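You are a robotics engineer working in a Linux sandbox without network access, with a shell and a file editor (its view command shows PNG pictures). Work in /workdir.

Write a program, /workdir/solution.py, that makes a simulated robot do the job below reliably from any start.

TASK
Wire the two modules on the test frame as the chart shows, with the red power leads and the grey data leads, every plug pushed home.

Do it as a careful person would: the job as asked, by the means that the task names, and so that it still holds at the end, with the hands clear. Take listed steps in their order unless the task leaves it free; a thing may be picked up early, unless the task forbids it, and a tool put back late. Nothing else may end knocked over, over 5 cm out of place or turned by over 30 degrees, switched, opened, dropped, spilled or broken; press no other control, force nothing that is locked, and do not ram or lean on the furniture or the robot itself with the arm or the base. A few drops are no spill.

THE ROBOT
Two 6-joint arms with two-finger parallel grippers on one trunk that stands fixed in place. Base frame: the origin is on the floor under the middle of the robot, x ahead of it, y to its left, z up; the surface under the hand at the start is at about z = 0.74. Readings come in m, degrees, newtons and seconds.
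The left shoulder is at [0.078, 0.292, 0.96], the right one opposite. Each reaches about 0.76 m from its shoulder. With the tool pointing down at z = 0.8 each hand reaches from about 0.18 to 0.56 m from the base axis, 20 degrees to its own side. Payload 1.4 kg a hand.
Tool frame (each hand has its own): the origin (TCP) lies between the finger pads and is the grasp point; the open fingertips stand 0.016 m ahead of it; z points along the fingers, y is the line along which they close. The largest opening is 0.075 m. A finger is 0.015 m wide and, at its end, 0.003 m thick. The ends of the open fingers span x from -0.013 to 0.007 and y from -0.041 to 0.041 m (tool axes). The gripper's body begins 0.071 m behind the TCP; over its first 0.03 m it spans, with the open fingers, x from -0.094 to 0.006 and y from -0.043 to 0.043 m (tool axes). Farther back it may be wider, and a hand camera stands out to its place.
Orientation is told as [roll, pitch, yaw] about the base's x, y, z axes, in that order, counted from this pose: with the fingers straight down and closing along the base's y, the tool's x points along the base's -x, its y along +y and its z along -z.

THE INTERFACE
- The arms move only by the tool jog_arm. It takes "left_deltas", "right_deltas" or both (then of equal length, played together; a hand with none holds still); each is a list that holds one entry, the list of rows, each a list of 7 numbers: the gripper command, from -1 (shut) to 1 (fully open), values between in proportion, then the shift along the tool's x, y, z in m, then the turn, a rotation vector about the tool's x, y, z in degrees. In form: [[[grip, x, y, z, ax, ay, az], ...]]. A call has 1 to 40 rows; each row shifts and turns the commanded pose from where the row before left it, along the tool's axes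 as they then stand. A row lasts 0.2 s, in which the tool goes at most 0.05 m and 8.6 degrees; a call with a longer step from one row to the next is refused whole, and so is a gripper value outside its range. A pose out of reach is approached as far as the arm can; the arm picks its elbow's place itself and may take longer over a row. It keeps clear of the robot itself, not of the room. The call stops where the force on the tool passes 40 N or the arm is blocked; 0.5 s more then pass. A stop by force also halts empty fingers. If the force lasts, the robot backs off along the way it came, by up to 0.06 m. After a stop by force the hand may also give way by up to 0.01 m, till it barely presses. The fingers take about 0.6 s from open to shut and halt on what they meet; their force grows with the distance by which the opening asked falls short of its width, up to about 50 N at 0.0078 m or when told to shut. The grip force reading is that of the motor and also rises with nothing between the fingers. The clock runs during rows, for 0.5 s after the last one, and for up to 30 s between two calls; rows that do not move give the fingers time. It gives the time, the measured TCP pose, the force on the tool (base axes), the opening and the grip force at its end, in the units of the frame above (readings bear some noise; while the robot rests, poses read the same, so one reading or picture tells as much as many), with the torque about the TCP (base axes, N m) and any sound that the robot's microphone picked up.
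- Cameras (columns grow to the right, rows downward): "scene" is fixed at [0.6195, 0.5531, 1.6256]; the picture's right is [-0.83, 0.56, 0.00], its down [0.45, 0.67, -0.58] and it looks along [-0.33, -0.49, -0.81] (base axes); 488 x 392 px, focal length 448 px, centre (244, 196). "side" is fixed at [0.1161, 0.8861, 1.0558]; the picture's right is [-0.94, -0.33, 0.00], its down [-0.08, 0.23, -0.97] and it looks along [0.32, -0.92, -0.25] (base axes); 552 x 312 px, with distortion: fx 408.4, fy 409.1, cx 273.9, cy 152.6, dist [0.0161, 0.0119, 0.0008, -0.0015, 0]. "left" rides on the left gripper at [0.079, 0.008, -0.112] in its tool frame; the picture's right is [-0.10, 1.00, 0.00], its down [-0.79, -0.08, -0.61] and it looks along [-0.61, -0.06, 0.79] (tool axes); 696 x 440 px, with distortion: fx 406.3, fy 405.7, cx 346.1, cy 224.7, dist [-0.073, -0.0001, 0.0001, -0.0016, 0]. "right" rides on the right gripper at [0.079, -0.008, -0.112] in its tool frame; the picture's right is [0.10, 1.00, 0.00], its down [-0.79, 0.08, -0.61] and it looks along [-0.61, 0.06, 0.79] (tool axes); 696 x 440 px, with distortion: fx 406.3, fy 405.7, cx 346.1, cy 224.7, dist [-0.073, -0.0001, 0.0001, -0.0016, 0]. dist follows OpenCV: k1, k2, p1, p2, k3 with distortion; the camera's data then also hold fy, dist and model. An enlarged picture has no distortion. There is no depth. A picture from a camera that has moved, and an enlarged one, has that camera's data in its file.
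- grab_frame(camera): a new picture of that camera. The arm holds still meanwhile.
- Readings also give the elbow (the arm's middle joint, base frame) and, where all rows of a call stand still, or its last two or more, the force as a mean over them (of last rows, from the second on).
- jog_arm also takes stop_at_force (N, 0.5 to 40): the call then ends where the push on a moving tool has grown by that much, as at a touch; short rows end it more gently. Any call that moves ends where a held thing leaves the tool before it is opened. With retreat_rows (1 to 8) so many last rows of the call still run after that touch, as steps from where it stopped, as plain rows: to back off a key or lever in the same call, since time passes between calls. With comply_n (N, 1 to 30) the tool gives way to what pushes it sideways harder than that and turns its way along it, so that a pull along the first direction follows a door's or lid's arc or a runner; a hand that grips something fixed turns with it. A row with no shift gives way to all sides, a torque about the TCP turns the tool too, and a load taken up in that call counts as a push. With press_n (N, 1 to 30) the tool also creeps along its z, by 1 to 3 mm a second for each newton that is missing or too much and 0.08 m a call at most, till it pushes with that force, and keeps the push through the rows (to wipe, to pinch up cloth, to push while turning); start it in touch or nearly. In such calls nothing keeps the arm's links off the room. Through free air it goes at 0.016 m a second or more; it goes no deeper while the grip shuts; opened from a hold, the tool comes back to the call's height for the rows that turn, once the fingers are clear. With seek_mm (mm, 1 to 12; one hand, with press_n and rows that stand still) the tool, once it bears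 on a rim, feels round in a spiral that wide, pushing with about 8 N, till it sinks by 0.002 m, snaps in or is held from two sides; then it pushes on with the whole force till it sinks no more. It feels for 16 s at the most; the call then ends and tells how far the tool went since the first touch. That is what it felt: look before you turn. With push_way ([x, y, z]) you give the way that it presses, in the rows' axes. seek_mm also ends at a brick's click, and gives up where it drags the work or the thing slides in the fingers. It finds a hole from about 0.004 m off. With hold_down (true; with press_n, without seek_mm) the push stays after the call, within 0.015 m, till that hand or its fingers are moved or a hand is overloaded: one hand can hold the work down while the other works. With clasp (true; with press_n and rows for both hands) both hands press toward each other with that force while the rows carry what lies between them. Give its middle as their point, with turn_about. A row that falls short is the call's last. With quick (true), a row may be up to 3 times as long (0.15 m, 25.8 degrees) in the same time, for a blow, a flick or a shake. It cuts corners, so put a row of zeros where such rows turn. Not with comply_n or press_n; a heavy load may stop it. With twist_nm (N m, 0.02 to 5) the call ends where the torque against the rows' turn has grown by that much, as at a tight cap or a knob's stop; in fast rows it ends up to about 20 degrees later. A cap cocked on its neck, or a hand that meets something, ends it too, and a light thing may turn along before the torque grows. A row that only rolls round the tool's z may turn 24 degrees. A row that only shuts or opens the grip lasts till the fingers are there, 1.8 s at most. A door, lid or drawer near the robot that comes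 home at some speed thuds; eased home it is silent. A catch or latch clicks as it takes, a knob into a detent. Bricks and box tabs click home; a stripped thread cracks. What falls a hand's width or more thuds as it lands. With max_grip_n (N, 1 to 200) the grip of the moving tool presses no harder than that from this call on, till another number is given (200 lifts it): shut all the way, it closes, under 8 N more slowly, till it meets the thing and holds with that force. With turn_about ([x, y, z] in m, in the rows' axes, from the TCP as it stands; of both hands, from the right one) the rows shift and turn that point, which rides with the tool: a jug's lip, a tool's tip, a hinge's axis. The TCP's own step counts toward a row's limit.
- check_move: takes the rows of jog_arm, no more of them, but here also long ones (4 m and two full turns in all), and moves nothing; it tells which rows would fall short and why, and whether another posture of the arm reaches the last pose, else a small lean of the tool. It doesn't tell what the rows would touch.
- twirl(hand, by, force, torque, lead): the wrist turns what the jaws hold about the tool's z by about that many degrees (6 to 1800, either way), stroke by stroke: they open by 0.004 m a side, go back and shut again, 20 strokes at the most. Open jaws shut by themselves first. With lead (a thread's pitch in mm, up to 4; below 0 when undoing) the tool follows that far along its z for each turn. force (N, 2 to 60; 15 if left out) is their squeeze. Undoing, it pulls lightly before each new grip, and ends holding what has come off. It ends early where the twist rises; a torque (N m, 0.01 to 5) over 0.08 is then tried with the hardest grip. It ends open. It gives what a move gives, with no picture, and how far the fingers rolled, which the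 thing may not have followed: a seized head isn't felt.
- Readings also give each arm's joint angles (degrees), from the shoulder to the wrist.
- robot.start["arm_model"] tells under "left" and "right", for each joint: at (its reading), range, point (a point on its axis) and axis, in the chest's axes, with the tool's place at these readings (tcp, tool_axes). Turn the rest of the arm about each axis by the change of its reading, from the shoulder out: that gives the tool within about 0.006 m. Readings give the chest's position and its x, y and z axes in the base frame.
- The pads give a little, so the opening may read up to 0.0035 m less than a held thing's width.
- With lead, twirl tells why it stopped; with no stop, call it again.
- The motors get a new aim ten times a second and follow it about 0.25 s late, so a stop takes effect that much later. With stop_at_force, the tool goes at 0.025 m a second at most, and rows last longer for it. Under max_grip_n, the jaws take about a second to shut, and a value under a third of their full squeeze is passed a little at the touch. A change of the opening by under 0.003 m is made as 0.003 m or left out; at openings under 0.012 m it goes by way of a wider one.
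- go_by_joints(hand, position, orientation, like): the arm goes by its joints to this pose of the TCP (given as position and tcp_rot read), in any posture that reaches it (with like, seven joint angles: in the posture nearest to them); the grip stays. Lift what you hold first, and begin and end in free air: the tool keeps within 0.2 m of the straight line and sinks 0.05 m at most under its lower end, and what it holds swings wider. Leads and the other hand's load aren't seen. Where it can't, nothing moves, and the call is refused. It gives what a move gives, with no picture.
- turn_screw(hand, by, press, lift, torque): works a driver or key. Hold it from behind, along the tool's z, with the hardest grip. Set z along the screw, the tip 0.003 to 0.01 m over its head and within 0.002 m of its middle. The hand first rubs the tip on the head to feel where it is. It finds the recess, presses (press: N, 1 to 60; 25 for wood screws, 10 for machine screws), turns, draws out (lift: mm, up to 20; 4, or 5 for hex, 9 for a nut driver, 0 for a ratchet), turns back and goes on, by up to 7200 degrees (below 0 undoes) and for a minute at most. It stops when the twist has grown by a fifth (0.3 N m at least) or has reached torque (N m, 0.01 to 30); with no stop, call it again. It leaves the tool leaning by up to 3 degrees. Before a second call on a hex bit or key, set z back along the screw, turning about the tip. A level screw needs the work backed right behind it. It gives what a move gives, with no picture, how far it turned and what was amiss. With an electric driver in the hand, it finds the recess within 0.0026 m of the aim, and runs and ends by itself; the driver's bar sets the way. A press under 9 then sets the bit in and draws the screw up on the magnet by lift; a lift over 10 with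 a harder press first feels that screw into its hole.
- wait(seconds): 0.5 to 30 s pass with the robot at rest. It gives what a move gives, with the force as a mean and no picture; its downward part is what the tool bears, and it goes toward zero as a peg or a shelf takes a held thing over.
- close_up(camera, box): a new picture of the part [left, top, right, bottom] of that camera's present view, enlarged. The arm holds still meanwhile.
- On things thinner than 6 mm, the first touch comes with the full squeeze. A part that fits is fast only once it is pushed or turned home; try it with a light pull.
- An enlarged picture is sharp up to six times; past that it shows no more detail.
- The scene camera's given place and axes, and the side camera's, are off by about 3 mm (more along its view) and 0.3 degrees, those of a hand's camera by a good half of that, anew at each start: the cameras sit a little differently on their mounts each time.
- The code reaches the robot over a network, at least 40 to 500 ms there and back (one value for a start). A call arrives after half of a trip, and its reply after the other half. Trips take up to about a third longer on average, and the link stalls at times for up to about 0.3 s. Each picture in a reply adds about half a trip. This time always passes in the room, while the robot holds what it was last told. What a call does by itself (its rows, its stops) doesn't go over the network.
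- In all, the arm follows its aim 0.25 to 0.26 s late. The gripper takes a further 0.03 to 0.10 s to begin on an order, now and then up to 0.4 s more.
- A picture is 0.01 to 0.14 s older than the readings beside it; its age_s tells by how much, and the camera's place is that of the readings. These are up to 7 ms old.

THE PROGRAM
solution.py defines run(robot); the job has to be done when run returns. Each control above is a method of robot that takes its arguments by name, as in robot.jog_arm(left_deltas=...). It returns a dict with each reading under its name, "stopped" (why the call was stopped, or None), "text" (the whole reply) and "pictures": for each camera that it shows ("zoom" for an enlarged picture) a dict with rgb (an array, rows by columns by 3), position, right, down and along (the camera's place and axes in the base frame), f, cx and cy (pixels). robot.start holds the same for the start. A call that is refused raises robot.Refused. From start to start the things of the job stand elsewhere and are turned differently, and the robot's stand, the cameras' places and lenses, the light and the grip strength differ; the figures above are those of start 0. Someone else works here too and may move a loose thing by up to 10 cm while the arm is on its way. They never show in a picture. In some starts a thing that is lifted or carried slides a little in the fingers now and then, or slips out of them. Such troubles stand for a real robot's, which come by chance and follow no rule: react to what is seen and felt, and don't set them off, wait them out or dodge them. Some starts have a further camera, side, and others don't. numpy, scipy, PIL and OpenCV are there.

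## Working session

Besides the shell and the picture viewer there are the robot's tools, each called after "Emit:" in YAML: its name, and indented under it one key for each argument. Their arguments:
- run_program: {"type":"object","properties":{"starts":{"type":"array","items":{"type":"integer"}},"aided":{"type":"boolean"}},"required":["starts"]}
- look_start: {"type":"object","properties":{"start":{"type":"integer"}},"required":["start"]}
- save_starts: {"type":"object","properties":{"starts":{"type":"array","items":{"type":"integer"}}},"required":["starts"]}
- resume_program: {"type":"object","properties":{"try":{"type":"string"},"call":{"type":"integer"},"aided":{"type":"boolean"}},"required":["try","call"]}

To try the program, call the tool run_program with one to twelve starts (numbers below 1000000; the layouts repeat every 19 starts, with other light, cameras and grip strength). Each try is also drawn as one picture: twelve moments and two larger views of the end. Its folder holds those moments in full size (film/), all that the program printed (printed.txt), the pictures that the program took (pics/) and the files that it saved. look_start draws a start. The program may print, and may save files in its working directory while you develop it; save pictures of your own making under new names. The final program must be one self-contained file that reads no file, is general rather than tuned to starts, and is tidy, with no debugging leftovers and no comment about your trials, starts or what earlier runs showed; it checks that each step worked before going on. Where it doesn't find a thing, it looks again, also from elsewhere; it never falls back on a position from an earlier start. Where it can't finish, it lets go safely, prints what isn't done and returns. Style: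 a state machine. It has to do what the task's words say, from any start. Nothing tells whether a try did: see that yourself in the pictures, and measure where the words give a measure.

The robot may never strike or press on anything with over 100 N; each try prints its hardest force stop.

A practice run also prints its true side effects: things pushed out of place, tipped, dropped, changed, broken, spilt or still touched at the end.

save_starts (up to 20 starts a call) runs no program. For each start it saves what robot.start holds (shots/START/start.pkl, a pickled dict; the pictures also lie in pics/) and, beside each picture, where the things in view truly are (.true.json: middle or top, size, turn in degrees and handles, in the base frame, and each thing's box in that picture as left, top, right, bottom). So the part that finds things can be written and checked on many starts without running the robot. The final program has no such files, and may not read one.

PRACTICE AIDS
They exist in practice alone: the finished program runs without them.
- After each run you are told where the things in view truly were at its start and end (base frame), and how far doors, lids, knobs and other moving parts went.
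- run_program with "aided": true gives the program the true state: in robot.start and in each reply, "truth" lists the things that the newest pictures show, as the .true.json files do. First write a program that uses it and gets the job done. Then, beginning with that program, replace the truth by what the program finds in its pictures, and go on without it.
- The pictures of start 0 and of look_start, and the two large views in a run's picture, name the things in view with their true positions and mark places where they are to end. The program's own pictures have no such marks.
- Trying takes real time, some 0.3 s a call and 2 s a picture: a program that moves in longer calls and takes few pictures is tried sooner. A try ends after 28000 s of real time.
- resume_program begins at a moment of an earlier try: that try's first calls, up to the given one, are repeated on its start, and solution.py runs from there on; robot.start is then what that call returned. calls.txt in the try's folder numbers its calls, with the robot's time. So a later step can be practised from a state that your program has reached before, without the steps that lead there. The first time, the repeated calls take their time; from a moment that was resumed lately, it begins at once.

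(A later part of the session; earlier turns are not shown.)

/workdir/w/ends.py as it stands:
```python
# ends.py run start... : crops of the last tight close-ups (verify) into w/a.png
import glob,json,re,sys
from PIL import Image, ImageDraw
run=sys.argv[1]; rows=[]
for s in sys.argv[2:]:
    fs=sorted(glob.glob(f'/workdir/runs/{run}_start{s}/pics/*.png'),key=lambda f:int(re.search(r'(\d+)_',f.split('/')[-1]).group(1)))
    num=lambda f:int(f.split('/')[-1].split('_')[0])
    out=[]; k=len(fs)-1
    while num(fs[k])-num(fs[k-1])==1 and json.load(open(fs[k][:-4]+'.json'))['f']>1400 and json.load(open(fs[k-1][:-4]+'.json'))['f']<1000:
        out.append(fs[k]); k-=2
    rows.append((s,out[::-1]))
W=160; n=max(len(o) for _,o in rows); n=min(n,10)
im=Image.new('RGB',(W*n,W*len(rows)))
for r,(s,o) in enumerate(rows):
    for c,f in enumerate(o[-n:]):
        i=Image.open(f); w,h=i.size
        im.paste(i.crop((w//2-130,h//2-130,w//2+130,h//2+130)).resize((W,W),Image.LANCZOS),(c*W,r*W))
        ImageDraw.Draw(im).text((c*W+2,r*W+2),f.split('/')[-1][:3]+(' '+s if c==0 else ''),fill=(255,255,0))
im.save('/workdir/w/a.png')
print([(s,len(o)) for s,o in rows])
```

```bash
cd /workdir && wc -l src/* && cat src/90_job.py
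```

```text
  102 src/10_base.py
  200 src/20_shapes.py
  182 src/30_view.py
  136 src/40_arm.py
   93 src/50_rig.py
   68 src/60_sight.py
  318 src/70_plugs.py
  130 src/80_find.py
  686 src/90_job.py
 1915 total
# ---------------------------------------------------------------- the job

# The chart's leads, in the order of work.
WIRING = [("green OUT", "blue IN"), ("C", "green 5 V"), ("blue 5 V", "A"), ("Y", "green IN")]
SPARES = {"power": ("A", "B"), "data": ("X", "Y")}  # sockets in which a plug can wait, while they are free
OWN_HAND = {"power": "left", "data": "right"}
CONTRAST = {"power": -1, "data": 1}  # white plugs are brighter than what is behind them, black ones darker
END_FOR_END = pose(turn(X * np.pi))
RIM = 7.8 * MM  # how far from home a nose is that stands on its socket's rim
PIVOT_GRIP, FULL_GRIP = 4, 200  # newtons
TOUCH, TRIAL_PUSH, FIRM_PUSH, HARD_PUSH = 3, 12, 30, 38  # newtons
# The pushes on a plug till it snaps: force, tilt (degrees; it frees a cocked plug), and least depth to go on (mm).
PUSHES = [(TRIAL_PUSH, 0, 0.6), (FIRM_PUSH, 0, 1.2), (HARD_PUSH, 0, 2),
          (TRIAL_PUSH, 5, 2), (HARD_PUSH, 0, 2), (TRIAL_PUSH, -10, 2), (HARD_PUSH, 0, 2)]
# How far a held plug may be from where it is thought to be (see fit_held).
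PLAY = {"taken": (4, 2, 0.7), "turned": (8, 2.5, 1.2), "unplugged": (2, 1, 0.3), "seen": (6, 2, 1),
        "slipped": (36, 7, 6)}
HANG = 0.5  # the height over the table from which a lead hangs free
MOST_SETBACKS, MOST_FRESH_STARTS, MOST_RESEATS = 24, 10, 3
# For the left hand, in the test frame's axes: (orientation, place) and (pitch, place).
CALIBRATION_POSES = [((0, 0, 0), (-0.05, 0.04, 0.22)), ((0, 20, 0), (-0.04, 0.1, 0.12)),
                     ((0, -45, 0), (-0.02, 0.08, 0.12)), ((0, -45, 0), (0, -0.06, 0.12)),
                     ((0, 10, -40), (-0.02, 0.1, 0.16)), ((0, 0, 30), (-0.02, -0.05, 0.15))]
SURVEY_POSES = [(0, (-0.05, 0.27, 0.25)), (20, (-0.11, 0.19, 0.18)), (7, (-0.12, 0.36, 0.23)), (0, (0.03, 0.31, 0.25))]


class Setback(Exception):
    """A step didn't work."""


class Job:
    """The state machine. Each state is a method that gives the next one."""

    def __init__(self, robot):
        self.rig = Rig(robot)
        self.arm = self.rig.arms["left"]  # the one that is working
        self.frame = None  # the test frame's pose
        self.calibrated = self.verified = False
        self.lead, self.plugged = WIRING[0], {}  # the lead in work; the lead in each socket
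        self.loose, self.picked = [], []  # poses of the other plugs on the table; of those picked so far
        # The plug to be taken: its pose, where its lead crosses another one, and how to get at it.
        self.plug = self.tangle = self.grasp = self.sliding = None
        self.backward = False
        # The plug in the hand: its shape, its pose in the tool's axes, and how far off that may be.
        self.shape = self.held = self.play = self.in_socket = None
        # Its way: from which socket into which, the hand's yaw and least lean there, and the nose's pose at home.
        self.source = self.socket = self.yaw = self.least_lean = self.home = None
        self.slides = self.pivots = self.presented = self.surveys = self.setbacks = self.fresh_starts = 0
        self.snaps = self.pops = 0  # sounds that are accounted for
        self.reseated, self.unsure = [], []  # sockets whose plugs were plugged in anew; that aren't seen to be home

    def run(self):
        state = self.locate
        while state:
            try:
                state = state()
            except (Setback, self.rig.robot.Refused, np.linalg.LinAlgError) as setback:
                print("Setback:", setback)
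                self.setbacks += 1
                state = self.recover if self.setbacks <= MOST_SETBACKS + 3 else self.let_go
        undone = [f"the lead from {first} to {second}" for first, second in self.open_leads]
        undone += [f"the plug in {socket} isn't seen to be home" for socket in self.unsure]
        undone += [] if self.verified else ["the last check of the plugs"]
        print("Not done: " + "; ".join(undone) if undone else "All leads are plugged in.")

    # ---- helpers

    @property
    def open_leads(self):
        return [lead for lead in WIRING if any(self.plugged.get(socket) != lead for socket in lead)]

    @property
    def used(self):
        """The sockets that the lead in work is plugged into."""
        return [socket for socket, lead in self.plugged.items() if lead == self.lead]

    @property
    def missing(self):
        return [socket for socket in self.lead if socket not in self.plugged]

    @property
    def kind(self):
        return SOCKETS[self.lead[0]][0]

    @property
    def terrain(self):
        return Terrain(self.frame, self.plugged, self.loose)

    @property
    def target(self):
        """The pose of the plug to be taken; end for end, if the hand can only take it backward."""
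        return self.plug @ END_FOR_END if self.backward else self.plug

    @property
    def nose(self):
        return place_of(self.held @ NOSE_TIP)

    @property
    def miss(self):
        """The step from where the nose's tip is at home, as last seen, to where it is."""
        return step_between(self.home, self.arm.tool @ self.held @ NOSE_TIP)

    @property
    def snapped(self):
        return self.rig.heard.count("snap") > self.snaps

    def check(self, stopped):
        """Raises a setback if a move was stopped."""
        if stopped:
            raise Setback(stopped)

    def check_hold(self):
        if abs(self.arm.opening + 1 * MM - self.shape.width) > 2.5 * MM:
            raise Setback("the plug isn't held by its faces")

    def travel(self, goal, clearance, stride=0.03):
        """Takes the hand to a pose, passing over everything by the clearance."""
        arm, terrain = self.arm, self.terrain
        points = hand_points(round(arm.opening, 3))[::3]
        if self.held is not None:
            points = np.vstack([points, apply(self.held, self.shape.corners)])
        start = arm.tool
        lowest = max(start[2, 3], goal[2, 3])
        for level in lowest + np.arange(0, max(TABLE_Z + 0.26 - lowest, 0.001), 0.012):
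            ends = [shift(0, 0, level - end[2, 3]) @ end for end in (start, goal)]
            if all(terrain.clearance(apply(between(*ends, part), points) - Z * clearance) > 2 * MM
                   for part in np.linspace(0, 1, 11)):
                break
        self.check(self.rig.sweep(arm, ends[0], *self.over_other_end(*ends), ends[1], goal, stride=stride))
        if gap(arm.tool, goal)[0] > 0.04:
            raise Setback("the hand doesn't get to its place")

    def over_other_end(self, start, goal):
        """Where a held plug has to pass high over its lead's other end, so that the cable can't wind round the hand."""
        poses = []
        for socket in self.used if self.held is not None else ():
            end = place_of(seat(self.frame, socket, 0))
            if (start[1, 3] - end[1]) * (goal[1, 3] - end[1]) < 0:
                x = min((start[0, 3] + goal[0, 3]) / 2, end[0] - 0.04)
                poses = [pose(tool[:3, :3], (x, end[1] + 0.05 * np.sign(tool[1, 3] - end[1]), TABLE_Z + 0.2))
                         for tool in (start, goal)]
        return poses

    def take_over(self, arm):
        """Makes this the working arm, with the other one out of its way."""
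        if self.arm is not arm:
            self.travel(resting_pose(self.arm, self.frame[1, 3]), 0.12, 0.04)
            self.arm = arm

    def sight_frame(self):
        """Refits the arm's errors with a look at the test frame; gives the view, and whether the frame showed well."""
        view = self.rig.look(self.arm)
        fit = fit_frame(view, self.frame, self.arm.doubt(self.frame))
        seen = fit is not None and fit.support > 0.6 and fit.amount > 20
        if seen:
            self.arm.learn(view, fit, self.frame)
            view.pose = self.arm.camera
        return view, seen

    def look_at_held(self):
        return self.rig.look(self.arm, cube(apply(self.arm.tool @ self.held, Z * 2 * MM), 28))

    def sight_held(self, *tools):
        """Refits the held plug's pose from here and from these poses, whose backgrounds blend away."""
        self.check_hold()
        arm, views, contrast = self.arm, [self.look_at_held()], CONTRAST[self.kind]
        for tool in tools:
            self.check(self.rig.move(arm, tool))
            views.append(self.look_at_held())
        view = views[-1]
        view.rgb = (np.max if contrast > 0 else np.min)([each.rgb for each in views], axis=0)
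        outline = functools.partial(self.shape.outline, contrast=contrast * bool(tools))
        fit = fit_held(view, outline, arm.tool, self.held, self.play)
        if fit is not None and fit.support < 0.85:
            slipped = fit_held(view, outline, arm.tool, self.held, PLAY["slipped"])
            fit = fit if merit(fit) > 0.8 * merit(slipped) else slipped
        if fit is None or fit.support < 0.6:
            raise Setback("the plug in the hand can't be made out")
        self.held, self.play = inverse(arm.tool) @ fit.pose, PLAY["seen"]

    def sight_socket(self):
        """Looks past the held plug for where its nose's tip is at home."""
        view = self.look_at_held()
        for hull in self.shape.hulls:
            view.block(apply(self.arm.tool @ self.held, hull), 8)
        fit = fit_frame(view, self.frame, self.arm.doubt(self.frame))
        if fit is not None and fit.support > 0.4:
            self.home = seat(fit.pose, self.socket, self.yaw) @ NOSE_TIP

    def nose_to(self, spot, height):
        """Brings the nose's tip to this height over a spot of the socket's rim, upright if the arm allows."""
        arm, tip = self.arm, self.home @ shift(*spot, -RIM - height)
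        in_hand = inverse(self.held @ NOSE_TIP)
        reading = arm.aim(tip @ in_hand, arm.joints)[0]
        easing = arm.eased(reading, arm.joints)[0][:3, :3] @ reading[:3, :3].T
        self.check(self.rig.move(arm, pose(easing @ tip[:3, :3], place_of(tip)) @ in_hand, stride=0.003))

    def hover(self, spot):
        """Steers the nose's tip by sight till it is just over this spot."""
        self.nose_to(spot, 6 * MM)
        self.nose_to(spot, 3 * MM)
        for _ in range(5):
            self.nose_to(spot, 2.5 * MM)
            self.sight_socket()
            if (np.abs(self.miss[3:5] - spot) < (0.8 * MM, 0.5 * MM)).all():
                break

    def push(self, force, height=4 * MM, tilt=0.0):
        """Lowers the nose toward this height over home and pushes; gives the height at which it is seen to rest."""
        self.rig.press(self.arm, self.nose, max(0.0, -self.miss[5] - height), force, tilt)
        self.sight_socket()
        return -self.miss[5]

    def pull(self):
        """Draws the gripped plug straight up, pulling harder while it sticks; gives whether it came."""
        arm, start = self.arm, self.arm.tool
        for _ in range(4):
            self.rig.move(arm, shift(0, 0, 0.025) @ arm.tool, stride=0.003)
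            self.check_hold()
            if gap(start, arm.tool)[0] > 16 * MM:
                return True
        return False

    def settle_on_rim(self):
        """Moves the held plug's pose along the line of sight till its nose stands on the rim."""
        sight = unit(self.nose - self.arm.mount[:3, 3])
        sinking = (inverse(self.home) @ self.arm.tool)[2, :3] @ sight
        self.held = pose(place=sight * (-RIM - self.miss[5]) / sinking) @ self.held

    def sight_seated(self, socket):
        """The widest gap under the plug in a socket, as this hand's camera sees it; None if no plug shows."""
        kind, home = SOCKETS[socket][0], seat(self.frame, socket, 0)
        view = self.rig.look(self.arm, cube(place_of(home), 60))
        for other in self.plugged:
            view.block(apply(seat(self.frame, other, 0), box_corners(-8, 8, -14, 14, -24, 12)), 4)
        frame = fit_frame(view, self.frame, self.arm.doubt(self.frame))
        if frame is not None and frame.support > 0.4:
            home = seat(frame.pose, socket, 0)
        fit = fit_seated(self.rig.look(self.arm, cube(place_of(home), 25)), kind, home)
        return widest_gap(kind, home, fit.pose) if fit.support > 0.65 else None

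    def find_plugs(self, arm, count):
        """Looks over the arm's side of the table from one place after another till so many loose plugs are known."""
        shape, plugs = SHAPES[self.kind, False], self.loose
        for pitch, place in SURVEY_POSES:
            place = apply(self.frame, np.multiply(place, (1, SIDE[arm.hand], 1)))
            tool = pose(tool_axes(0, pitch, 0), (max(place[0], 0.22), *place[1:]))
            if arm.eased(arm.aim(tool)[0], arm.rest)[2] < 0:
                continue
            self.take_over(arm)
            arm.grip = -1.0
            self.travel(tool, 0.12, 0.04)
            spots = plug_spots(self.sight_frame()[0], self.kind, self.frame, Terrain(self.frame, self.plugged))
            for spot in spots[:count + 3]:
                if all(np.linalg.norm(spot - place_of(plug)) > 17 * MM for plug in plugs):
                    found = plug_at(self.rig.look(arm, cube(spot, 28)), shape, spot)
                    if found is not None and all(gap(found, plug)[0] > 12 * MM for plug in plugs):
                        plugs.append(found)
                if len(plugs) == count:
                    return

    def best_seat(self, arm, socket, edgewise):
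        """The least lean at which the arm reaches the socket, and the hand's yaw for it."""
        yaws = (-90 * SIDE[arm.hand], 90 * SIDE[arm.hand]) if edgewise else (0,)
        return min(((least_lean(arm, seat(self.frame, socket, yaw)), yaw) for yaw in yaws), key=lambda way: way[0])

    def leans_too_far(self):
        """Whether the held plug can't be pushed in, as it would turn or the hand's camera meet the robot's body."""
        tool = seat(self.frame, self.socket, self.yaw) @ inverse(self.held)
        cramped = Terrain().room_for(tool, self.shape.width) < 4 * MM
        return lean_of(self.held) > max(self.least_lean + 12 * DEG, 0 if cramped else 42 * DEG)

    def set_grip(self, force):
        """Has the shut fingers press with this force."""
        self.rig.jog(self.arm, [STILL] * 5, max_grip_n=force)

    # ---- states

    def locate(self):
        """Finds the test frame with the scene camera, or else with a hand's camera."""
        rig = self.rig
        for arm in rig.arms.values():
            self.arm = arm
            self.check(rig.sweep(arm, resting_pose(arm, 0), stride=0.04))
        view = View(rig.picture("scene"))
        rough = find_frame(view)
        if rough is not None:
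            view = View(rig.picture("scene", view.box_round(apply(rough, box_corners(-70, 140, -180, 180, 0, 40)))))
            fit = fit_frame(view, rough, spread((0.3, 0.3, 2), (8, 8, 2)))
            if fit is not None and fit.support > 0.75:
                self.frame = levelled(fit.pose, view.eye)
< truncated lines 302-408 >
...TS:
            return self.finish
        return self.grip

    def slide(self):
        """Slides a hemmed-in plug out into the open under the shut fingertips, pressing harder after failures."""
        rig, arm = self.rig, self.arm
        self.slides += 1
        (tool, way), force = self.sliding, min(TOUCH + self.surveys - 1, 2 * TOUCH)
        arm.grip = -1.0
        self.travel(shift(0, 0, 0.012) @ tool, 0.01, 0.02)
        self.check(rig.move(arm, shift(0, 0, 0.004) @ tool, stride=0.004))
        self.check(rig.move(arm, tool, stride=0.004))
        down = (arm.tool[:3, :3].T @ -Z).tolist()
        self.check(rig.jog(arm, [STILL] * 3, press_n=force, push_way=down))
        start = place_of(arm.tool)
        for _ in range(3):
            rest = (start + way - place_of(arm.tool)) * (1, 1, 0)
            if np.linalg.norm(rest) > 6 * MM:
                self.check(rig.move(arm, pose(place=rest) @ arm.tool, stride=0.005, press_n=force, push_way=down))
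        self.plug = pose(place=(place_of(arm.tool) - start) * (1, 1, 0)) @ self.plug
        self.check(rig.move(arm, shift(0, 0, 0.02) @ arm.tool, stride=0.005))
        return self.inspect

    def take(self):
        """Looks again from just above, closes the fingers on the plug and lifts it."""
        rig, arm, grasp = self.rig, self.arm, self.grasp
        arm.grip = float(grasp.opening / 0.0375 - 1)
        self.travel(shift(0, 0, 0.022) @ grasp.tool, 0.005, 0.02)
        view = rig.look(arm, cube(place_of(self.plug), 26))
        tries = [self.plug @ pose(turn(X * angle * DEG)) for angle in (-4, 0, 4)]
        outline = SHAPES[self.kind, False].outline
        fit = fit_plug(view, outline, tries, 6, level_spread(self.plug, 3, 5, 5, 0.5), self.plug)
        hidden = self.terrain.hides(view.eye, cube(place_of(self.plug) + 7 * MM * Z, 6)).mean()
        if hidden < 0.5 and fit is not None and fit.support > 0.55:
            self.plug = fit.pose
        elif not hidden:
            raise Setback("the plug isn't where it was seen")
        grasp = plan_grasp(arm, self.terrain, self.target, self.kind)
        if grasp is None or grasp.shape is not self.grasp.shape:
            grasp = Grasp(self.target, self.kind, self.grasp.quarter, self.grasp.lean, self.grasp.depth)
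        self.grasp = grasp
        self.check(rig.move(arm, shift(0, 0, 0.016) @ grasp.tool, shift(0, 0, 0.003) @ grasp.tool, stride=0.006))
        rig.move(arm, grasp.tool, stride=0.003, stop_at_force=10)
        rig.set_opening(arm, 0, max_grip_n=FULL_GRIP)
        self.shape = grasp.shape
        self.check_hold()
        self.held, self.play = inverse(arm.tool) @ grasp.plug, PLAY["taken"]
        self.check(rig.move(arm, shift(0, 0, 0.025) @ arm.tool))
        if self.backward:
            return self.lay_out
        hidden = (PLATFORM[1] + 15) * MM - arm.camera[0, 3]
        if hidden > 0:
            self.travel(shift(hidden, 0, 0.02) @ arm.tool, 0.01, 0.01)
        self.sight_held()
        return self.assign if self.tangle is None else self.lay_out

    def assign(self):
        """Picks the socket for the plug in the hand.

        A lead's first plug goes to a socket on the hand's own side, so that the other one isn't dragged up to
        the test frame. Where the hand doesn't reach the chart's socket, the plug waits in a spare one.
        """
        sockets = self.missing[::-1] if self.used else self.missing
        sockets += [socket for socket in SPARES[self.kind] if socket not in self.plugged]
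        if not self.used:
            sockets.sort(key=lambda socket: SOCKETS[socket][1][1] * SIDE[self.arm.hand] < 60)
        for socket in sockets:
            self.least_lean, self.yaw = self.best_seat(self.arm, socket, self.shape.edgewise)
            if self.least_lean <= 32 * DEG:
                self.socket = socket
                return self.pivot if self.leans_too_far() else self.present
        raise Setback("the hand reaches no socket for its plug")

    def pivot(self):
        """Turns the lightly held plug in the fingers, by its nose against the side of a box."""
        rig, arm = self.rig, self.arm
        wanted = max(self.least_lean, 16 * DEG) + (2 - 7 * self.pivots) * DEG  # further after one that fell short
        plan = plan_pivot(arm, self.terrain, self.frame, self.shape, self.held, wanted)
        self.pivots += 1
        if plan is None or self.pivots > 3:
            raise Setback("the plug can't be turned in the hand")
        free, resting, turned = plan
        self.travel(shift(0, 0, 0.04) @ free[0], 0.012, 0.02)
        self.check_hold()
        self.sight_frame()
        self.check(rig.move(arm, shift(0, 0, 0.006) @ free[0], stride=0.006))
        self.set_grip(PIVOT_GRIP)
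        self.check(rig.move(arm, free[0], stride=0.003))
        arm.command = arm.reading
        for tool in free[1:] + [tool @ shift(3 * MM, 0, -0.5 * MM) for tool in resting + resting[-1:]]:
            self.check(rig.move(arm, tool, stride=0.003, swing=2 * DEG))
        away = 0.003 * self.frame[:3, 0]
        self.check(rig.follow(arm, [arm.command, pose(place=away) @ arm.reading], 0.01, 5 * DEG))
        self.set_grip(FULL_GRIP)
        self.held, self.play = turned, PLAY["turned"]
        self.check(rig.move(arm, pose(place=away + 0.004 * Z) @ arm.tool, pose(place=away + 0.045 * Z) @ arm.tool))
        return self.present

    def present(self):
        """Brings the plug over its socket, and checks how it stands in the fingers."""
        self.presented += 1
        if self.presented > 4:
            raise Setback("the plug doesn't go in")
        self.check_hold()
        tool = seat(self.frame, self.socket, self.yaw) @ inverse(self.held)
        back = unit(tool[:3, 0] * (1, 1, 0))
        hovers = [pose(place=(back * away + Z * up) * MM) @ tool for away, up in ((10, 40), (22, 20), (0, 26))]
        self.travel(hovers[0], 0.012, 0.02)
        self.sight_frame()
        self.sight_held(*hovers[1:])
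        if barely_held(self.shape, self.held):
            raise Setback("the fingers hold too little of the plug")
        return self.pivot if self.leans_too_far() else self.feel

    def feel(self):
        """Sets the nose on the rim beside the hole, which tells how far from the camera it is.

        A nose that skids has turned in the fingers. One that stays high may stand on its own lead's loose end.
        """
        self.home, self.snaps = seat(self.frame, self.socket, self.yaw) @ NOSE_TIP, self.rig.heard.count("snap")
        self.nose_to((6 * MM, 0), 5 * MM)
        over_rim = self.push(TOUCH, 0) - RIM
        if abs(over_rim) < 5 * MM and self.miss[3] > -2 * MM:
            self.settle_on_rim()
            return self.brush if self.socket in self.reseated else self.insert
        self.play = PLAY["slipped"]
        self.check(self.rig.move(self.arm, shift(0, 0, 0.012) @ self.arm.tool, stride=0.004))
        return self.lay_out if over_rim > 9 * MM and not self.used else self.present

    def brush(self):
        """Takes the nose round the hole, just over the rim, to push cables out of the plug's way."""
        reach = (7 + 3 * self.reseated.count(self.socket)) * MM
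        for corner in ((1, 0), (1, 1), (-1, 1), (-1, -1), (1, -1), (1, 0)):
            self.nose_to(np.multiply(corner, reach), 1 * MM)
        return self.insert

    def insert(self):
        """Sets the nose into the hole by sight and pushes the plug home."""
        rims = []
        for _ in range(5):
            self.hover(likeliest_hole(rims))
            for force, tilt, depth in PUSHES:
                height = self.push(force, tilt=tilt * DEG)
                if self.snapped:
                    return self.release
                if height > RIM - depth * MM or (np.abs(self.miss[3:5] - HOLE) > 2 * MM).any():
                    break
            if abs(height - RIM) > 2 * MM:
                break
            if height > RIM + 0.4 * MM:
                self.settle_on_rim()
            rims.append(self.miss[3:])
        return self.present if self.pull() else self.release

    def release(self):
        """Lets go of the seated plug and draws back from it, going aside where its cable holds the hand."""
        rig, arm = self.rig, self.arm
        self.plugged[self.socket], self.held, self.surveys = self.lead, None, 0
        rig.set_opening(arm, self.shape.width + 16 * MM)
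        back = unit(arm.tool[:3, 0] * (1, 1, 0))
        low = pose(place=0.035 * (back + Z)) @ arm.tool
        self.check(rig.move(arm, pose(place=0.01 * (back + Z)) @ arm.tool, low))
        away = np.sign(sum(SOCKETS[self.socket][1][1] - SOCKETS[socket][1][1] for socket in self.used) or 1) * Y
        for aside in (0 * Y, 0.09 * away, 0.09 * back, -0.09 * away):
            if aside.any():
                rig.move(arm, shift(0, 0, 0.02) @ low, pose(place=aside + 0.02 * Z) @ low, stop_at_force=25)
            if not rig.move(arm, pose(place=aside + 0.02 * back + 0.11 * Z) @ low, stride=0.005, stop_at_force=20):
                break
        return self.choose

    def grip(self):
        """Closes the fingers on the plug in the source socket, with the hand that best reaches where it has to go."""
        rig, sockets = self.rig, {self.source, self.socket or self.source}
        leans = {hand: max(self.best_seat(rig.arms[hand], socket, False)[0] for socket in sockets) for hand in HANDS}
        arm = rig.arms[min(leans, key=lambda hand: leans[hand] - SOCKETS[self.source][1][1] * MM * SIDE[hand] / 4)]
        self.take_over(arm)
        self.least_lean, self.shape, self.yaw = leans[arm.hand], SHAPES[self.kind, False], 0
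        home = seat(self.frame, self.source, 0)
        tool = home @ inverse(upright_grip(max(self.least_lean + 3 * DEG, 20 * DEG)))
        arm.grip = float((self.shape.width + 16 * MM) / 0.0375 - 1)
        self.travel(shift(-0.03, 0, 0.012) @ tool, 0.06)
        self.sight_frame()
        self.check(rig.move(arm, shift(0, 0, 0.002) @ tool, stride=0.006))
        self.check(rig.move(arm, tool))
        rig.set_opening(arm, 0, max_grip_n=FULL_GRIP)
        if arm.opening < 8 * MM:
            del self.plugged[self.source]
            self.loose = []
        self.check_hold()
        self.in_socket = inverse(arm.tool) @ home
        return self.unplug

    def unplug(self):
        """Pulls the gripped plug out of its socket."""
        pops = self.rig.heard.count("pop")
        if not self.pull():
            raise Setback("the plug doesn't come out")
        self.pops += self.rig.heard.count("pop") > pops
        self.held, self.play, self.backward = self.in_socket, PLAY["unplugged"], False
        del self.plugged[self.source]
        return self.present if self.socket else self.lay_out

    def lay_out(self):
        """Lifts the held plug till its lead hangs free, and lays the other end down on the open table.

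        A lead that lies across another one is drawn straight up from there, so that the other one stays.
        """
        rig, arm = self.rig, self.arm
        tangled = self.tangle is not None
        x, y = open_spot(self.frame, SIDE[arm.hand], by_likeness(self.plug, self.loose)[1:] if tangled else self.loose)
        start, top = (self.tangle, self.tangle) if tangled else (arm.tool[:2, 3], (x, y))
        path = [(min(start[0], 0.55), start[1], 0.2), (min(top[0], 0.5), top[1], HANG), (x, y, HANG),
                (x, y, 0.28), (x + 0.15, y, 0.12)]
        path = [pose(tool_axes(0, -30, 0), place + TABLE_Z * Z) for place in path]
        self.check(rig.move(arm, shift(0, 0, 0.05) @ arm.tool))
        self.check(rig.sweep(arm, *path[:3], stride=0.015))
        rig.robot.wait(seconds=3)
        self.check(rig.sweep(arm, *path[3:], stride=0.01))
        self.check_hold()
        self.tangle = None
        return self.lay_down if self.backward else self.assign

    def verify(self):
        """Looks whether every plug is home; one that isn't, or that sits on a cable, is plugged in anew."""
        self.unsure = []
        for socket in sorted(self.plugged, key=lambda socket: SOCKETS[socket][1][1] * SIDE[self.arm.hand] < 0):
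            x, y, _ = np.array(SOCKETS[socket][1]) * MM
            self.take_over(self.rig.arms["left" if y > 0 else "right"])
            self.arm.grip, gaps = -1.0, []
            for back, aside in ((0.09, 0.05), (0.09, -0.05), (0.08, 0)):
                self.travel(self.frame @ pose(tool_axes(0, -10, 0), (x - back, y + aside * np.sign(y), 0.2)), 0.1, 0.04)
                gaps += [each for each in [self.sight_seated(socket)] if each is not None]
                if gaps and np.mean(gaps) < 1.2 * MM:
                    break
            if gaps and np.mean(gaps) < 1.8 * MM:
                continue
            if self.reseated.count(socket) < MOST_RESEATS:
                self.reseated.append(socket)
                self.lead, self.source, self.socket = self.plugged[socket], socket, socket
                return self.grip
            self.unsure.append(socket)
        self.pops, self.verified = self.rig.heard.count("pop"), not self.open_leads
        return self.choose

    def recover(self):
        """Gets the hand clear after a setback."""
        rig, arm = self.rig, self.arm
        self.set_grip(FULL_GRIP)
        if self.held is not None and arm.opening > 8 * MM:
            rig.move(arm, shift(0, 0, 0.03) @ arm.tool)
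            return self.lay_down
        self.held = None
        if arm.opening > 3 * MM:
            rig.set_opening(arm, arm.opening + 12 * MM)
        rig.move(arm, shift(0, 0, max(0.0, min(0.05, 0.95 - arm.tool[2, 3]))) @ arm.tool)
        return self.choose

    def lay_down(self):
        """Lays the plug in the hand on a free part of the table."""
        rig, arm = self.rig, self.arm
        liked = (0.5 if self.backward else 0.3, arm.tool[1, 3])
        tool = free_place(arm, self.terrain, self.frame, self.shape, self.held, self.used, self.loose, liked)
        if tool is None:
            raise Setback("there is no room to lay the plug down")
        self.travel(shift(0, 0, 0.01) @ tool, 0.03)
        rig.move(arm, tool, stride=0.003, stop_at_force=8)
        self.held = None
        rig.set_opening(arm, arm.opening + 16 * MM)
        self.check(rig.move(arm, shift(-0.02, 0, 0.05) @ arm.tool))
        return self.choose

    def finish(self):
        """Takes the hand away from the work."""
        if self.frame is not None:
            self.travel(resting_pose(self.arm, self.frame[1, 3]), 0.12, 0.04)

    def let_go(self):
        """Gives up: lowers a held plug till it touches something, opens the fingers and lifts the hand."""
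        rig, arm = self.rig, self.arm
        if self.held is not None:
            rig.move(arm, shift(0, 0, TABLE_Z + 0.03 - arm.tool[2, 3]) @ arm.tool, stride=0.005, stop_at_force=10)
        rig.set_opening(arm, arm.opening + 16 * MM)
        rig.move(arm, shift(0, 0, max(0.0, TABLE_Z + 0.2 - arm.tool[2, 3])) @ arm.tool, stop_at_force=20)


def run(robot):
    Job(robot).run()
```

```bash
cd /workdir && python3 w/ends.py 069 444051 164997 582027 561816 && sed -n 300,412p src/90_job.py
```

```text
[('444051', 12), ('164997', 10), ('582027', 8), ('561816', 9)]
                self.frame = levelled(fit.pose, view.eye)
                return self.calibrate
        raise Setback("the test frame isn't to be seen")

    def calibrate(self):
        """Learns how each arm's readings differ from the truth."""
        rig = self.rig
        for arm in rig.arms.values():
            self.take_over(arm)
            if arm.opening < 0.07:
                rig.set_opening(arm, 0.075)
            view = rig.look(arm, apply(arm.tool, box_corners(-20, 10, -62, 62, -20, 20)), blocking=False)
            arm.mount = inverse(fit_fingers(view, arm).pose) @ arm.camera
            arm.grip, side = -1.0, SIDE[arm.hand]
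            for (roll, pitch, yaw), (x, y, z) in CALIBRATION_POSES:
                self.travel(self.frame @ pose(tool_axes(roll, pitch, yaw * side), (x, y * side, z)), 0.02, 0.04)
                self.sight_frame()
        self.calibrated = True
        return self.choose

    def choose(self):
        """Decides what to do next."""
        self.slides = self.pivots = self.presented = 0
        if self.setbacks > MOST_SETBACKS or self.verified:
            return self.finish
        if not self.calibrated:
            return self.locate
        if not self.open_leads or self.rig.heard.count("pop") > self.pops:
            return self.verify
        if self.lead not in self.open_leads:
            self.lead = self.open_leads[0]
        if len(self.used) < 2:
            return self.survey
        self.source, self.socket = min(itertools.product(self.used, self.missing),
                                       key=lambda way: gap(*(seat(self.frame, socket, 0) for socket in way))[0])
        return self.grip

    def survey(self):
        """Finds the loose plugs of the lead's kind, and picks the one to take."""
        count = 4 - sum(SOCKETS[socket][0] == self.kind for socket in self.plugged)
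        before, plugs, own = self.loose, [], self.rig.arms[OWN_HAND[self.kind]]
        self.loose = plugs
        self.find_plugs(own, count)
        if not plugs or self.used and loose_end(plugs, before, count) is None:
            self.find_plugs(self.rig.other(own), count)
        self.surveys += 1
        if self.used:
            pick = loose_end(plugs, before, count)
            if pick is None or self.surveys > 2:
                return self.start_over
        elif plugs:
            pick = int(np.argmin([gap(plug, seat(self.frame, self.lead[0], 0))[0] + 0.3 * (plug[0, 2] > 0)
                                  + sum(gap(plug, other)[0] < 10 * MM for other in self.picked) for plug in plugs]))
        else:
            raise Setback(f"no loose {self.kind} plug is to be seen")
        self.plug = plugs.pop(pick)
        self.tangle = None if self.used else crossing(self.plug, plugs)
        self.picked.append(self.plug)
        self.take_over(self.rig.arms["left" if self.plug[1, 3] > -0.08 * SIDE[OWN_HAND[self.kind]] else "right"])
        return self.inspect

    def inspect(self):
        """Takes a close look at the plug and plans the grasp."""
        arm, terrain, shape = self.arm, self.terrain, SHAPES[self.kind, False]
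        place, heading = place_of(self.plug), attitude(self.plug)[0]
        tool = viewpoint(arm, terrain, place, np.clip(wrapped(heading - np.pi), -60 * DEG, 60 * DEG))
        if tool is None:
            return self.pass_over
        arm.grip = 1.0
        self.travel(tool, 0.05)
        view = self.rig.look(arm, cube(place, 32))
        fit = fit_lying(view, shape, place, heading + np.arange(-24, 25, 12) * DEG)
        if fit is not None and fit.support < 0.8:
            fit = max(fit, fit_lying(view, shape, place, ALL_HEADINGS) or fit, key=merit)
        if fit is None or fit.support < 0.6:
            raise Setback("the plug isn't where it was seen")
        self.plug = fit.pose
        tether = [place_of(seat(self.frame, socket, 0)) for socket in self.used]
        for backward in (False,) if self.used else (False, True):
            self.backward = backward
            self.grasp = plan_grasp(arm, terrain, self.target, self.kind)
            if self.grasp:
                return self.take
            self.sliding = self.slides < 3 and plan_slide(arm, terrain, self.target, self.kind, tether)
            if self.sliding:
                return self.slide
        return self.pass_over

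    def pass_over(self):
        """Gives up on a plug that the hand can't get at."""
        if self.used:
            return self.start_over
        raise Setback("the hand can't get at the plug")

    def start_over(self):
        """Has the lead unplugged and laid out anew, as its loose end can't be told or taken."""
        self.source, self.socket, self.tangle = self.used[0], None, None
        self.fresh_starts += 1
        if self.fresh_starts > MOST_FRESH_STARTS:
            return self.finish
        return self.grip

    def slide(self):
        """Slides a hemmed-in plug out into the open under the shut fingertips, pressing harder after failures."""
        rig, arm = self.rig, self.arm
        self.slides += 1
        (tool, way), force = self.sliding, min(TOUCH + self.surveys - 1, 2 * TOUCH)
        arm.grip = -1.0
        self.travel(shift(0, 0, 0.012) @ tool, 0.01, 0.02)
        self.check(rig.move(arm, shift(0, 0, 0.004) @ tool, stride=0.004))
        self.check(rig.move(arm, tool, stride=0.004))
        down = (arm.tool[:3, :3].T @ -Z).tolist()
        self.check(rig.jog(arm, [STILL] * 3, press_n=force, push_way=down))
```

View /workdir/w/a.png

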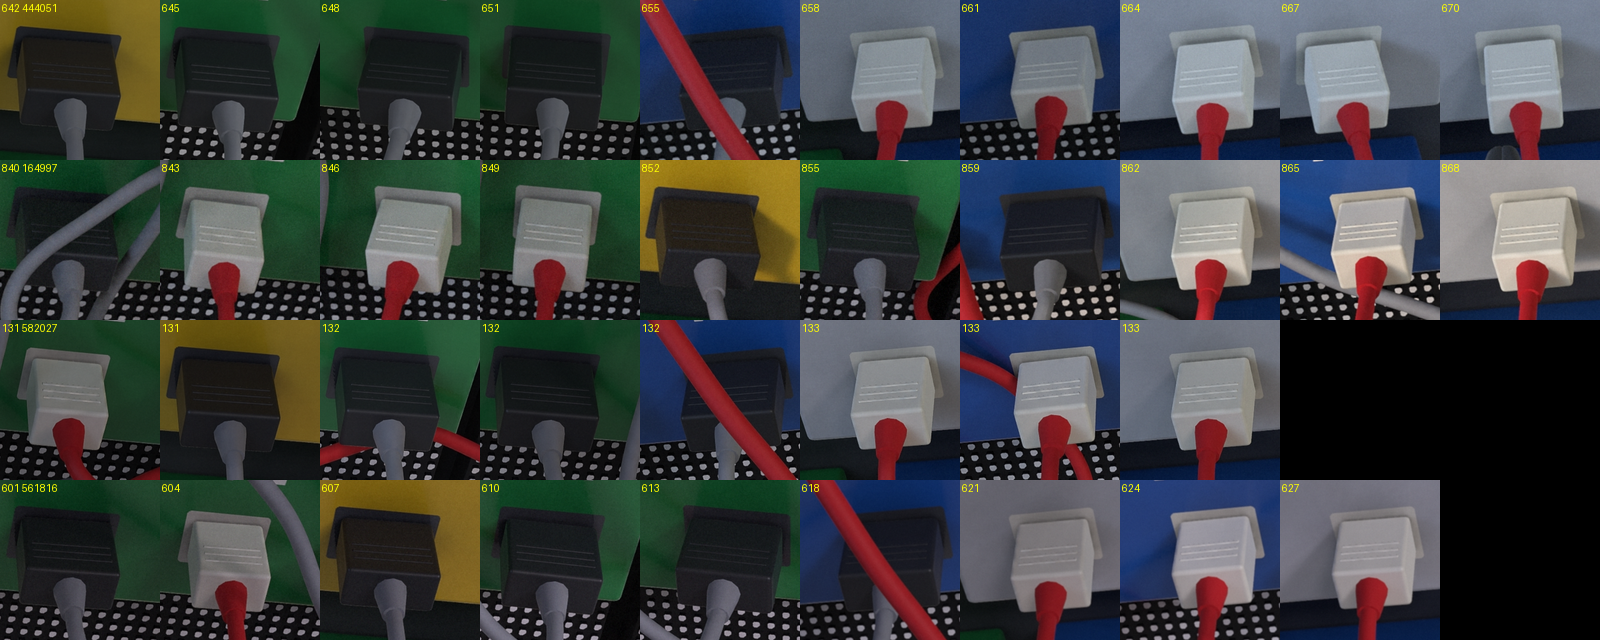

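View /workdir/runs/069_start444051/film.png

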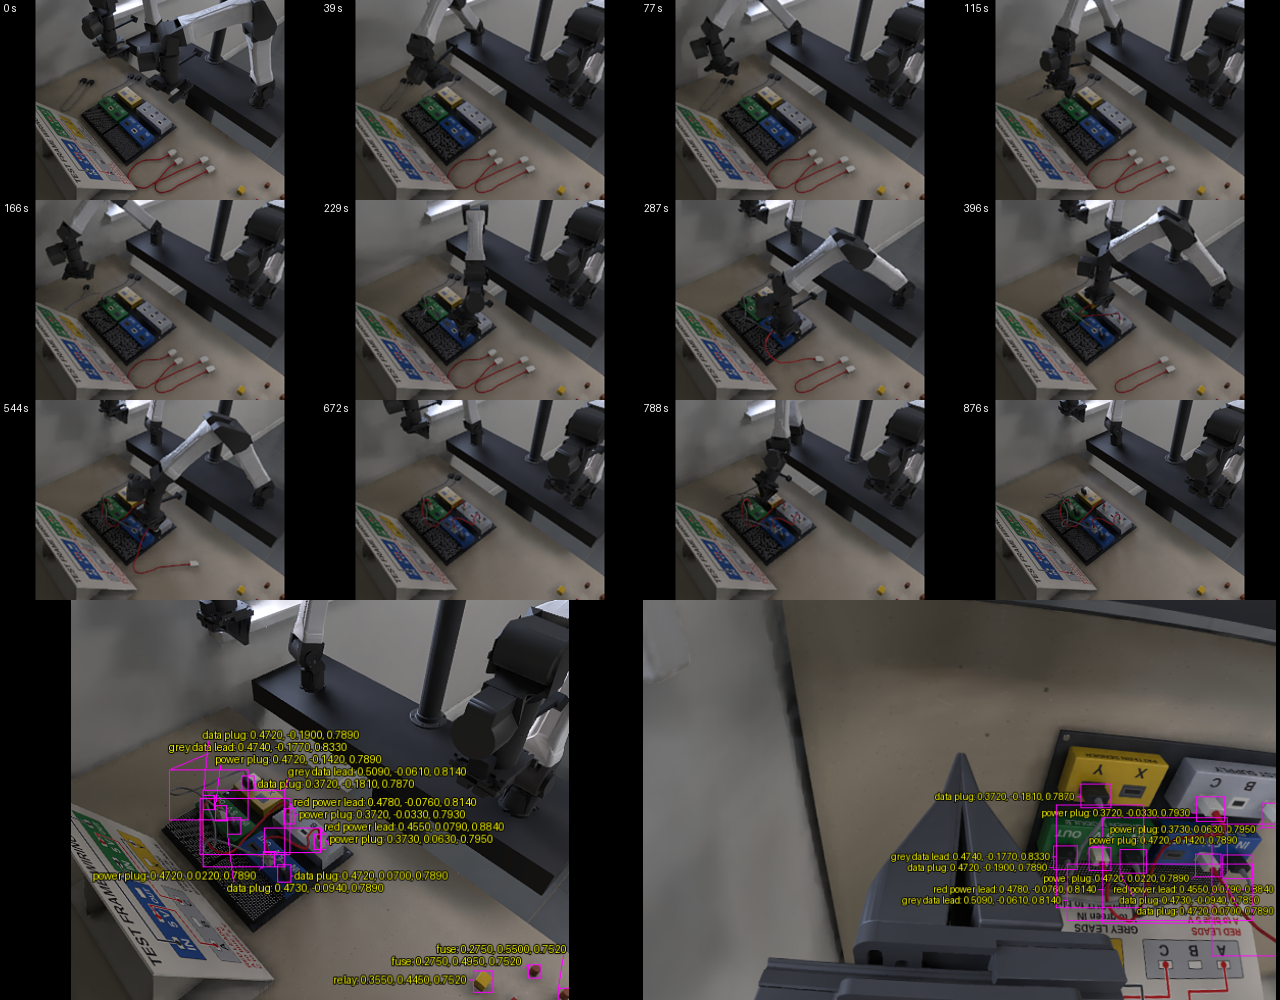

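```bash
cd /workdir && cat src/50_rig.py && grep -n "def widest_gap" -A22 src/*.py && grep -n "def fit_seated" -A16 src/*.py && cat w/sheet.py && cat w/x0.py && sed -n 395,500p runs/069_start444051/calls.txt | tr '\n' ';'
```

```text
# ---------------------------------------------------------------- moving and looking

STILL = np.zeros(6)


class Rig:
    """The robot's controls, in terms of true poses."""

    def __init__(self, robot):
        self.robot = robot
        self.arms = {hand: Arm(hand, robot.start) for hand in HANDS}
        self.heard = ""

    def other(self, arm):
        return self.arms[HANDS[arm.hand == "left"]]

    def jog(self, arm, steps, **options):
        """Plays the steps, in as many calls as it takes; gives why they were stopped, or None."""
        for first in range(0, len(steps), 40):
            rows = [[arm.grip, *map(float, step[3:]), *map(float, step[:3] / DEG)] for step in steps[first:first + 40]]
            reply = self.robot.jog_arm(**{arm.hand + "_deltas": [rows]}, **options)
            self.heard += str(reply.get("heard") or "")
            for each in self.arms.values():
                each.update(reply)
            arm.command = functools.reduce(np.matmul, map(from_step, steps[first:first + 40]), arm.command)
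            if reply["stopped"]:
                arm.command = arm.reading
                return reply["stopped"]
        return None

    def follow(self, arm, readings, stride, swing, **options):
        """Goes from the first of these readings through the others, by at most stride (m) and swing a row."""
        steps = []
        for here, there in zip(readings, readings[1:]):
            distance, angle = gap(here, there)
            count = int(max(1, np.ceil(distance / stride), np.ceil(angle / swing)))
            stations = [between(here, there, k / count) for k in range(count + 1)]
            steps += [step_between(a, b) for a, b in zip(stations, stations[1:])]
        return self.jog(arm, steps, **options)

    def move(self, arm, *tools, stride=0.01, swing=5 * DEG, **options):
        """Takes the tool through these poses on straight lines."""
        readings, joints = [arm.reading], arm.joints
        for tool in tools:
            reading, joints, _ = arm.eased(arm.aim(tool, joints)[0], joints)
            readings.append(reading)
        return self.follow(arm, readings, stride, swing, **options)

    def sweep(self, arm, *tools, stride=0.03, **options):
        """Takes the tool through these poses, turning the joints evenly in between."""
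        readings, joints = [arm.reading], arm.joints
        for tool in tools:
            reading, goal, margin = arm.eased(arm.aim(tool)[0], arm.rest)
            if margin < 0:
                return "out of reach"
            distance, angle = gap(readings[-1], reading)
            count = int(max(1, np.ceil(1.15 * distance / stride), np.ceil(np.abs(goal - joints).max() / (7 * DEG)),
                            np.ceil(angle / (7 * DEG))))
            readings += [arm.chain(joints + (goal - joints) * k / count)[0] for k in range(1, count + 1)]
            joints = goal
        return self.follow(arm, readings, 0.048, 8.4 * DEG, **options)

    def press(self, arm, point, way, force, tilt=0.0):
        """Goes down by the way, presses straight down with a point of the hand while tilting about it, and lets up."""
        arm.command = arm.reading
        lowered = shift(0, 0, -way) @ arm.reading
        ramp = [arm.wind_up(-Z * force * part, point) @ lowered @ pose(turn(Y * tilt * part), point) @ shift(*-point)
                for part in np.linspace(0, 1, 9)]
        descent = [between(arm.reading, lowered, part) for part in (0, 0.25, 0.5, 0.75)]
        if not self.follow(arm, descent + ramp, 0.02, 5 * DEG):
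            self.follow(arm, [arm.command, arm.reading], 0.012, 3 * DEG)

    def set_opening(self, arm, opening, **options):
        arm.grip = float(np.clip(opening / 0.0375 - 1, -1, 1))
        return self.jog(arm, [STILL] * 3, **options)

    def picture(self, camera, box=None):
        if box is None:
            return self.robot.grab_frame(camera=camera)["pictures"][camera]
        return self.robot.close_up(camera=camera, box=box)["pictures"]["zoom"]

    def look(self, arm, points=None, blocking=True):
        """A view from this arm's camera, enlarged to the given points."""
        box = None if points is None else View(arm.lens, arm.camera).box_round(points)
        picture = self.picture(arm.hand, box)
        arm.reading = given_camera_pose(picture) @ inverse(arm.given_mount)
        view = View(picture, arm.camera)
        if blocking:
            for hull in gripper_hulls(arm.opening):
                view.block(apply(arm.tool, hull), 3)
        return view


src/80_find.py:124:def widest_gap(kind, home, plug):
src/80_find.py-125-    """The greatest height of a plug's shoulders over the socket's rim, below which none of them can lie."""
src/80_find.py-126-    x, y, z = BODY[kind]
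src/80_find.py-127-    heights = z * MM - apply(inverse(home) @ plug, box_corners(-x, x, -y, y, z, z))[:, 2]
src/80_find.py-128-    return heights.max() - min(heights.min(), 0)
src/80_find.py-129-
src/80_find.py-130-
src/80_find.py:110:def fit_seated(view, kind, home):
src/80_find.py-111-    """A plug that stands in the socket: at home, above it, or cocked about its nose."""
src/80_find.py-112-    def outline(eye):
src/80_find.py-113-        points = SHAPES[kind, False].outline(eye)
src/80_find.py-114-        return points[points[:, 2] < 12.5 * MM]
src/80_find.py-115-
src/80_find.py-116-    tips = [shift(0, 0, -height * MM) for height in (0, 2, 5)]
src/80_find.py-117-    tips += [pose(turn(axis * angle * DEG), -2 * MM * Z) for axis in (X, Y) for angle in (-6, 6)]
src/80_find.py-118-    covariance = adjoint(NOSE_TIP) @ spread((4, 4, 1), (0.2, 0.2, 3)) @ adjoint(NOSE_TIP).T
src/80_find.py-119-    reaches = np.maximum(np.array([1.5, 1.0, 0.7, 0.5]) * view.focal[0] * MM / view.depth(place_of(home)), 2.5)
src/80_find.py-120-    return max((Fit(view, outline, home @ NOSE_TIP @ tip @ inverse(NOSE_TIP), covariance, reaches) for tip in tips),
src/80_find.py-121-               key=merit)
src/80_find.py-122-
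src/80_find.py-123-
src/80_find.py-124-def widest_gap(kind, home, plug):
src/80_find.py-125-    """The greatest height of a plug's shoulders over the socket's rim, below which none of them can lie."""
src/80_find.py-126-    x, y, z = BODY[kind]
# sheet.py dir t0 t1 [cols] [scale] [every]: the program's pictures between two robot times
import glob,sys,re
from PIL import Image, ImageDraw
d,t0,t1=sys.argv[1],float(sys.argv[2]),float(sys.argv[3]); cols=int(sys.argv[4]) if len(sys.argv)>4 else 8; sc=float(sys.argv[5]) if len(sys.argv)>5 else .28; ev=int(sys.argv[6]) if len(sys.argv)>6 else 1
num=lambda f:int(f.split('/')[-1].split('_')[0])
fs=sorted([f for f in glob.glob(d+'/pics/*.png') if num(f)>0],key=num)
calls=[l.split() for l in open(d+'/calls.txt') if re.match(r'\d',l)]
pc=[(int(c[0]),float(c[1])) for c in calls if c[3] in('close_up','grab_frame')]
print(len(fs),len(pc))
sel=[(f,c) for f,c in zip(fs,pc) if t0<=c[1]<=t1][::ev]
w,h=int(696*sc),int(440*sc); im=Image.new('RGB',(w*cols,h*-(-len(sel)//cols)))
for k,(f,c) in enumerate(sel):
    im.paste(Image.open(f).resize((w,h),Image.LANCZOS),(k%cols*w,k//cols*h))
    ImageDraw.Draw(im).text((k%cols*w+2,k//cols*h+2),f'p{num(f)} c{c[0]} {c[1]:.0f}s',fill=(255,255,0))
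im.save('/workdir/w/a.png')
LIMIT=2400
395 581.1 s jog_arm;396 582.9 s jog_arm;397 588.1 s jog_arm;398 590.5 s jog_arm;399 590.6 s grab_frame;400 591.4 s close_up;401 596.1 s jog_arm;402 596.1 s close_up;403 599.3 s jog_arm;404 599.4 s close_up;405 601.3 s jog_arm;406 602.1 s jog_arm;407 603.5 s jog_arm;408 604.7 s jog_arm;409 604.8 s close_up;410 608.8 s jog_arm;411 608.9 s grab_frame;412 611.0 s jog_arm;413 612.6 s jog_arm;414 613.8 s jog_arm;415 615.0 s jog_arm;416 616.0 s jog_arm;417 617.4 s jog_arm;418 619.3 s jog_arm;419 620.5 s jog_arm;420 622.1 s jog_arm;421 623.7 s jog_arm;422 625.3 s jog_arm;423 626.2 s jog_arm;424 627.4 s jog_arm;425 629.0 s jog_arm;426 630.8 s jog_arm;427 633.0 s jog_arm;428 633.1 s grab_frame;429 633.6 s close_up;430 634.9 s jog_arm;431 635.0 s close_up;432 636.2 s jog_arm;433 636.3 s close_up;434 638.4 s jog_arm;435 641.4 s jog_arm;436 642.2 s jog_arm;437 642.3 s close_up;438 643.9 s jog_arm;439 644.7 s jog_arm;440 645.5 s jog_arm;441 645.6 s close_up;442 646.6 s jog_arm;443 646.7 s close_up;444 647.7 s jog_arm;445 647.7 s close_up;446 648.8 s jog_arm;447 648.9 s close_up;448 652.1 s jog_arm;449 653.1 s jog_arm;450 653.2 s close_up;451 654.8 s jog_arm;452 656.6 s jog_arm;453 661.8 s jog_arm;454 664.9 s jog_arm;455 667.1 s jog_arm;456 667.2 s grab_frame;457 667.8 s close_up;458 670.1 s close_up;459 672.3 s close_up;460 676.4 s jog_arm;461 676.5 s grab_frame;462 677.1 s close_up;463 677.9 s close_up;464 682.0 s jog_arm;465 682.1 s close_up;466 684.6 s jog_arm;467 684.7 s close_up;468 686.6 s jog_arm;469 687.6 s jog_arm;470 689.0 s jog_arm;471 690.2 s jog_arm;472 690.3 s close_up;473 694.0 s jog_arm;474 694.1 s grab_frame;475 696.2 s jog_arm;476 697.8 s jog_arm;477 698.8 s jog_arm;478 700.0 s jog_arm;479 701.2 s jog_arm;480 702.6 s jog_arm;481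 704.9 s jog_arm;482 706.3 s jog_arm;483 707.7 s jog_arm;484 709.4 s jog_arm;485 710.8 s jog_arm;486 712.4 s jog_arm;487 713.2 s jog_arm;488 714.4 s jog_arm;489 716.0 s jog_arm;490 717.8 s jog_arm;491 720.0 s jog_arm;492 720.1 s grab_frame;493 720.5 s close_up;494 721.7 s jog_arm;495 721.8 s close_up;496 723.1 s jog_arm;497 723.2 s close_up;498 725.3 s jog_arm;499 728.3 s jog_arm;500 729.1 s jog_arm;
```

```bash
cd /workdir && python3 w/sheet.py runs/069_start444051 640 668 4 0.55 1; cat w/b; cat w/build.sh; ls w; ls src w/*dev* 2>/dev/null
```

```text
212 212
#!/bin/bash
# b [run call] : builds the development version, resumed from a saved state if given (run = '043')
cd /workdir; w/build.sh w/spy.py w/dev.py $EXTRA
sed -i 's/^            agrees = found & /            self.points = points; self.agrees = agrees = found \& /; s/^        self.opening = reply\[name + "_opening"\]/&; self.force = np.array(reply[name + "_ft_force"])/' solution.py
if [ -n "$1" ]; then echo "RESUME=('$1',$2)" >> solution.py; fi
#!/bin/bash
# build.sh [experiment.py] : concatenates the sources (plus an experiment) into solution.py
cd /workdir; cat src/[0-9]*.py > w/lib.py; cat w/lib.py $@ > solution.py; python3 -m pyflakes solution.py 2>/dev/null; python3 -c "import ast;ast.parse(open('/workdir/solution.py').read())"
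__pycache__
a.png
b
b.png
ba.py
ba2.py
build.sh
cal.py
cal2.py
cal_e.py
cr.py
cv1.py
data.png
dev.py
e.py
e1.py
e10.py
e11.py
e12.py
e2.py
e3.py
e4.py
e5.py
e6.py
e7.py
e8.py
e9.py
ed.py
ends.py
fr.py
geo.py
hb.py
hb2.py
hb3.py
hb4.py
hb5.py
hb6.py
hl.py
j.py
jl.py
k1.py
kin.py
lib.py
m
mont.py
o0
o1
p0.png
p1.png
p10.png
p11.png
p12.png
p13.png
p14.png
p15.png
p16.png
p17.png
p18.png
p2.png
p3.png
p4.png
p5.png
p6.png
p7.png
p8.png
p9.png
pick_e.py
pl.py
power.png
pr.py
rd.py
res_e.py
s
sheet.py
side.py
spy.py
state.pkl
state2.pkl
sv.pkl
sv.py
sv2.py
t1.py
t10.py
t11.py
t12.py
t13.py
t14.py
t15.py
t16.py
t17.py
t18.py
t2.py
t3.py
t4.py
t40.py
t41.py
t42.py
t43.py
t44.py
t5.py
t6.py
t60.py
t61.py
t62.py
t63.py
t64.py
t65.py
t66.py
t67.py
t68.py
t7.py
t8.py
t85.py
t9.py
t90.py
t91.out
t91.pkl
t91.py
t92.py
x0.py
x1.py
x2.py
x3.py
x4.py
xa.py
xb.py
w/dev.py

src:
10_base.py
20_shapes.py
30_view.py
40_arm.py
50_rig.py
60_sight.py
70_plugs.py
80_find.py
90_job.py
```

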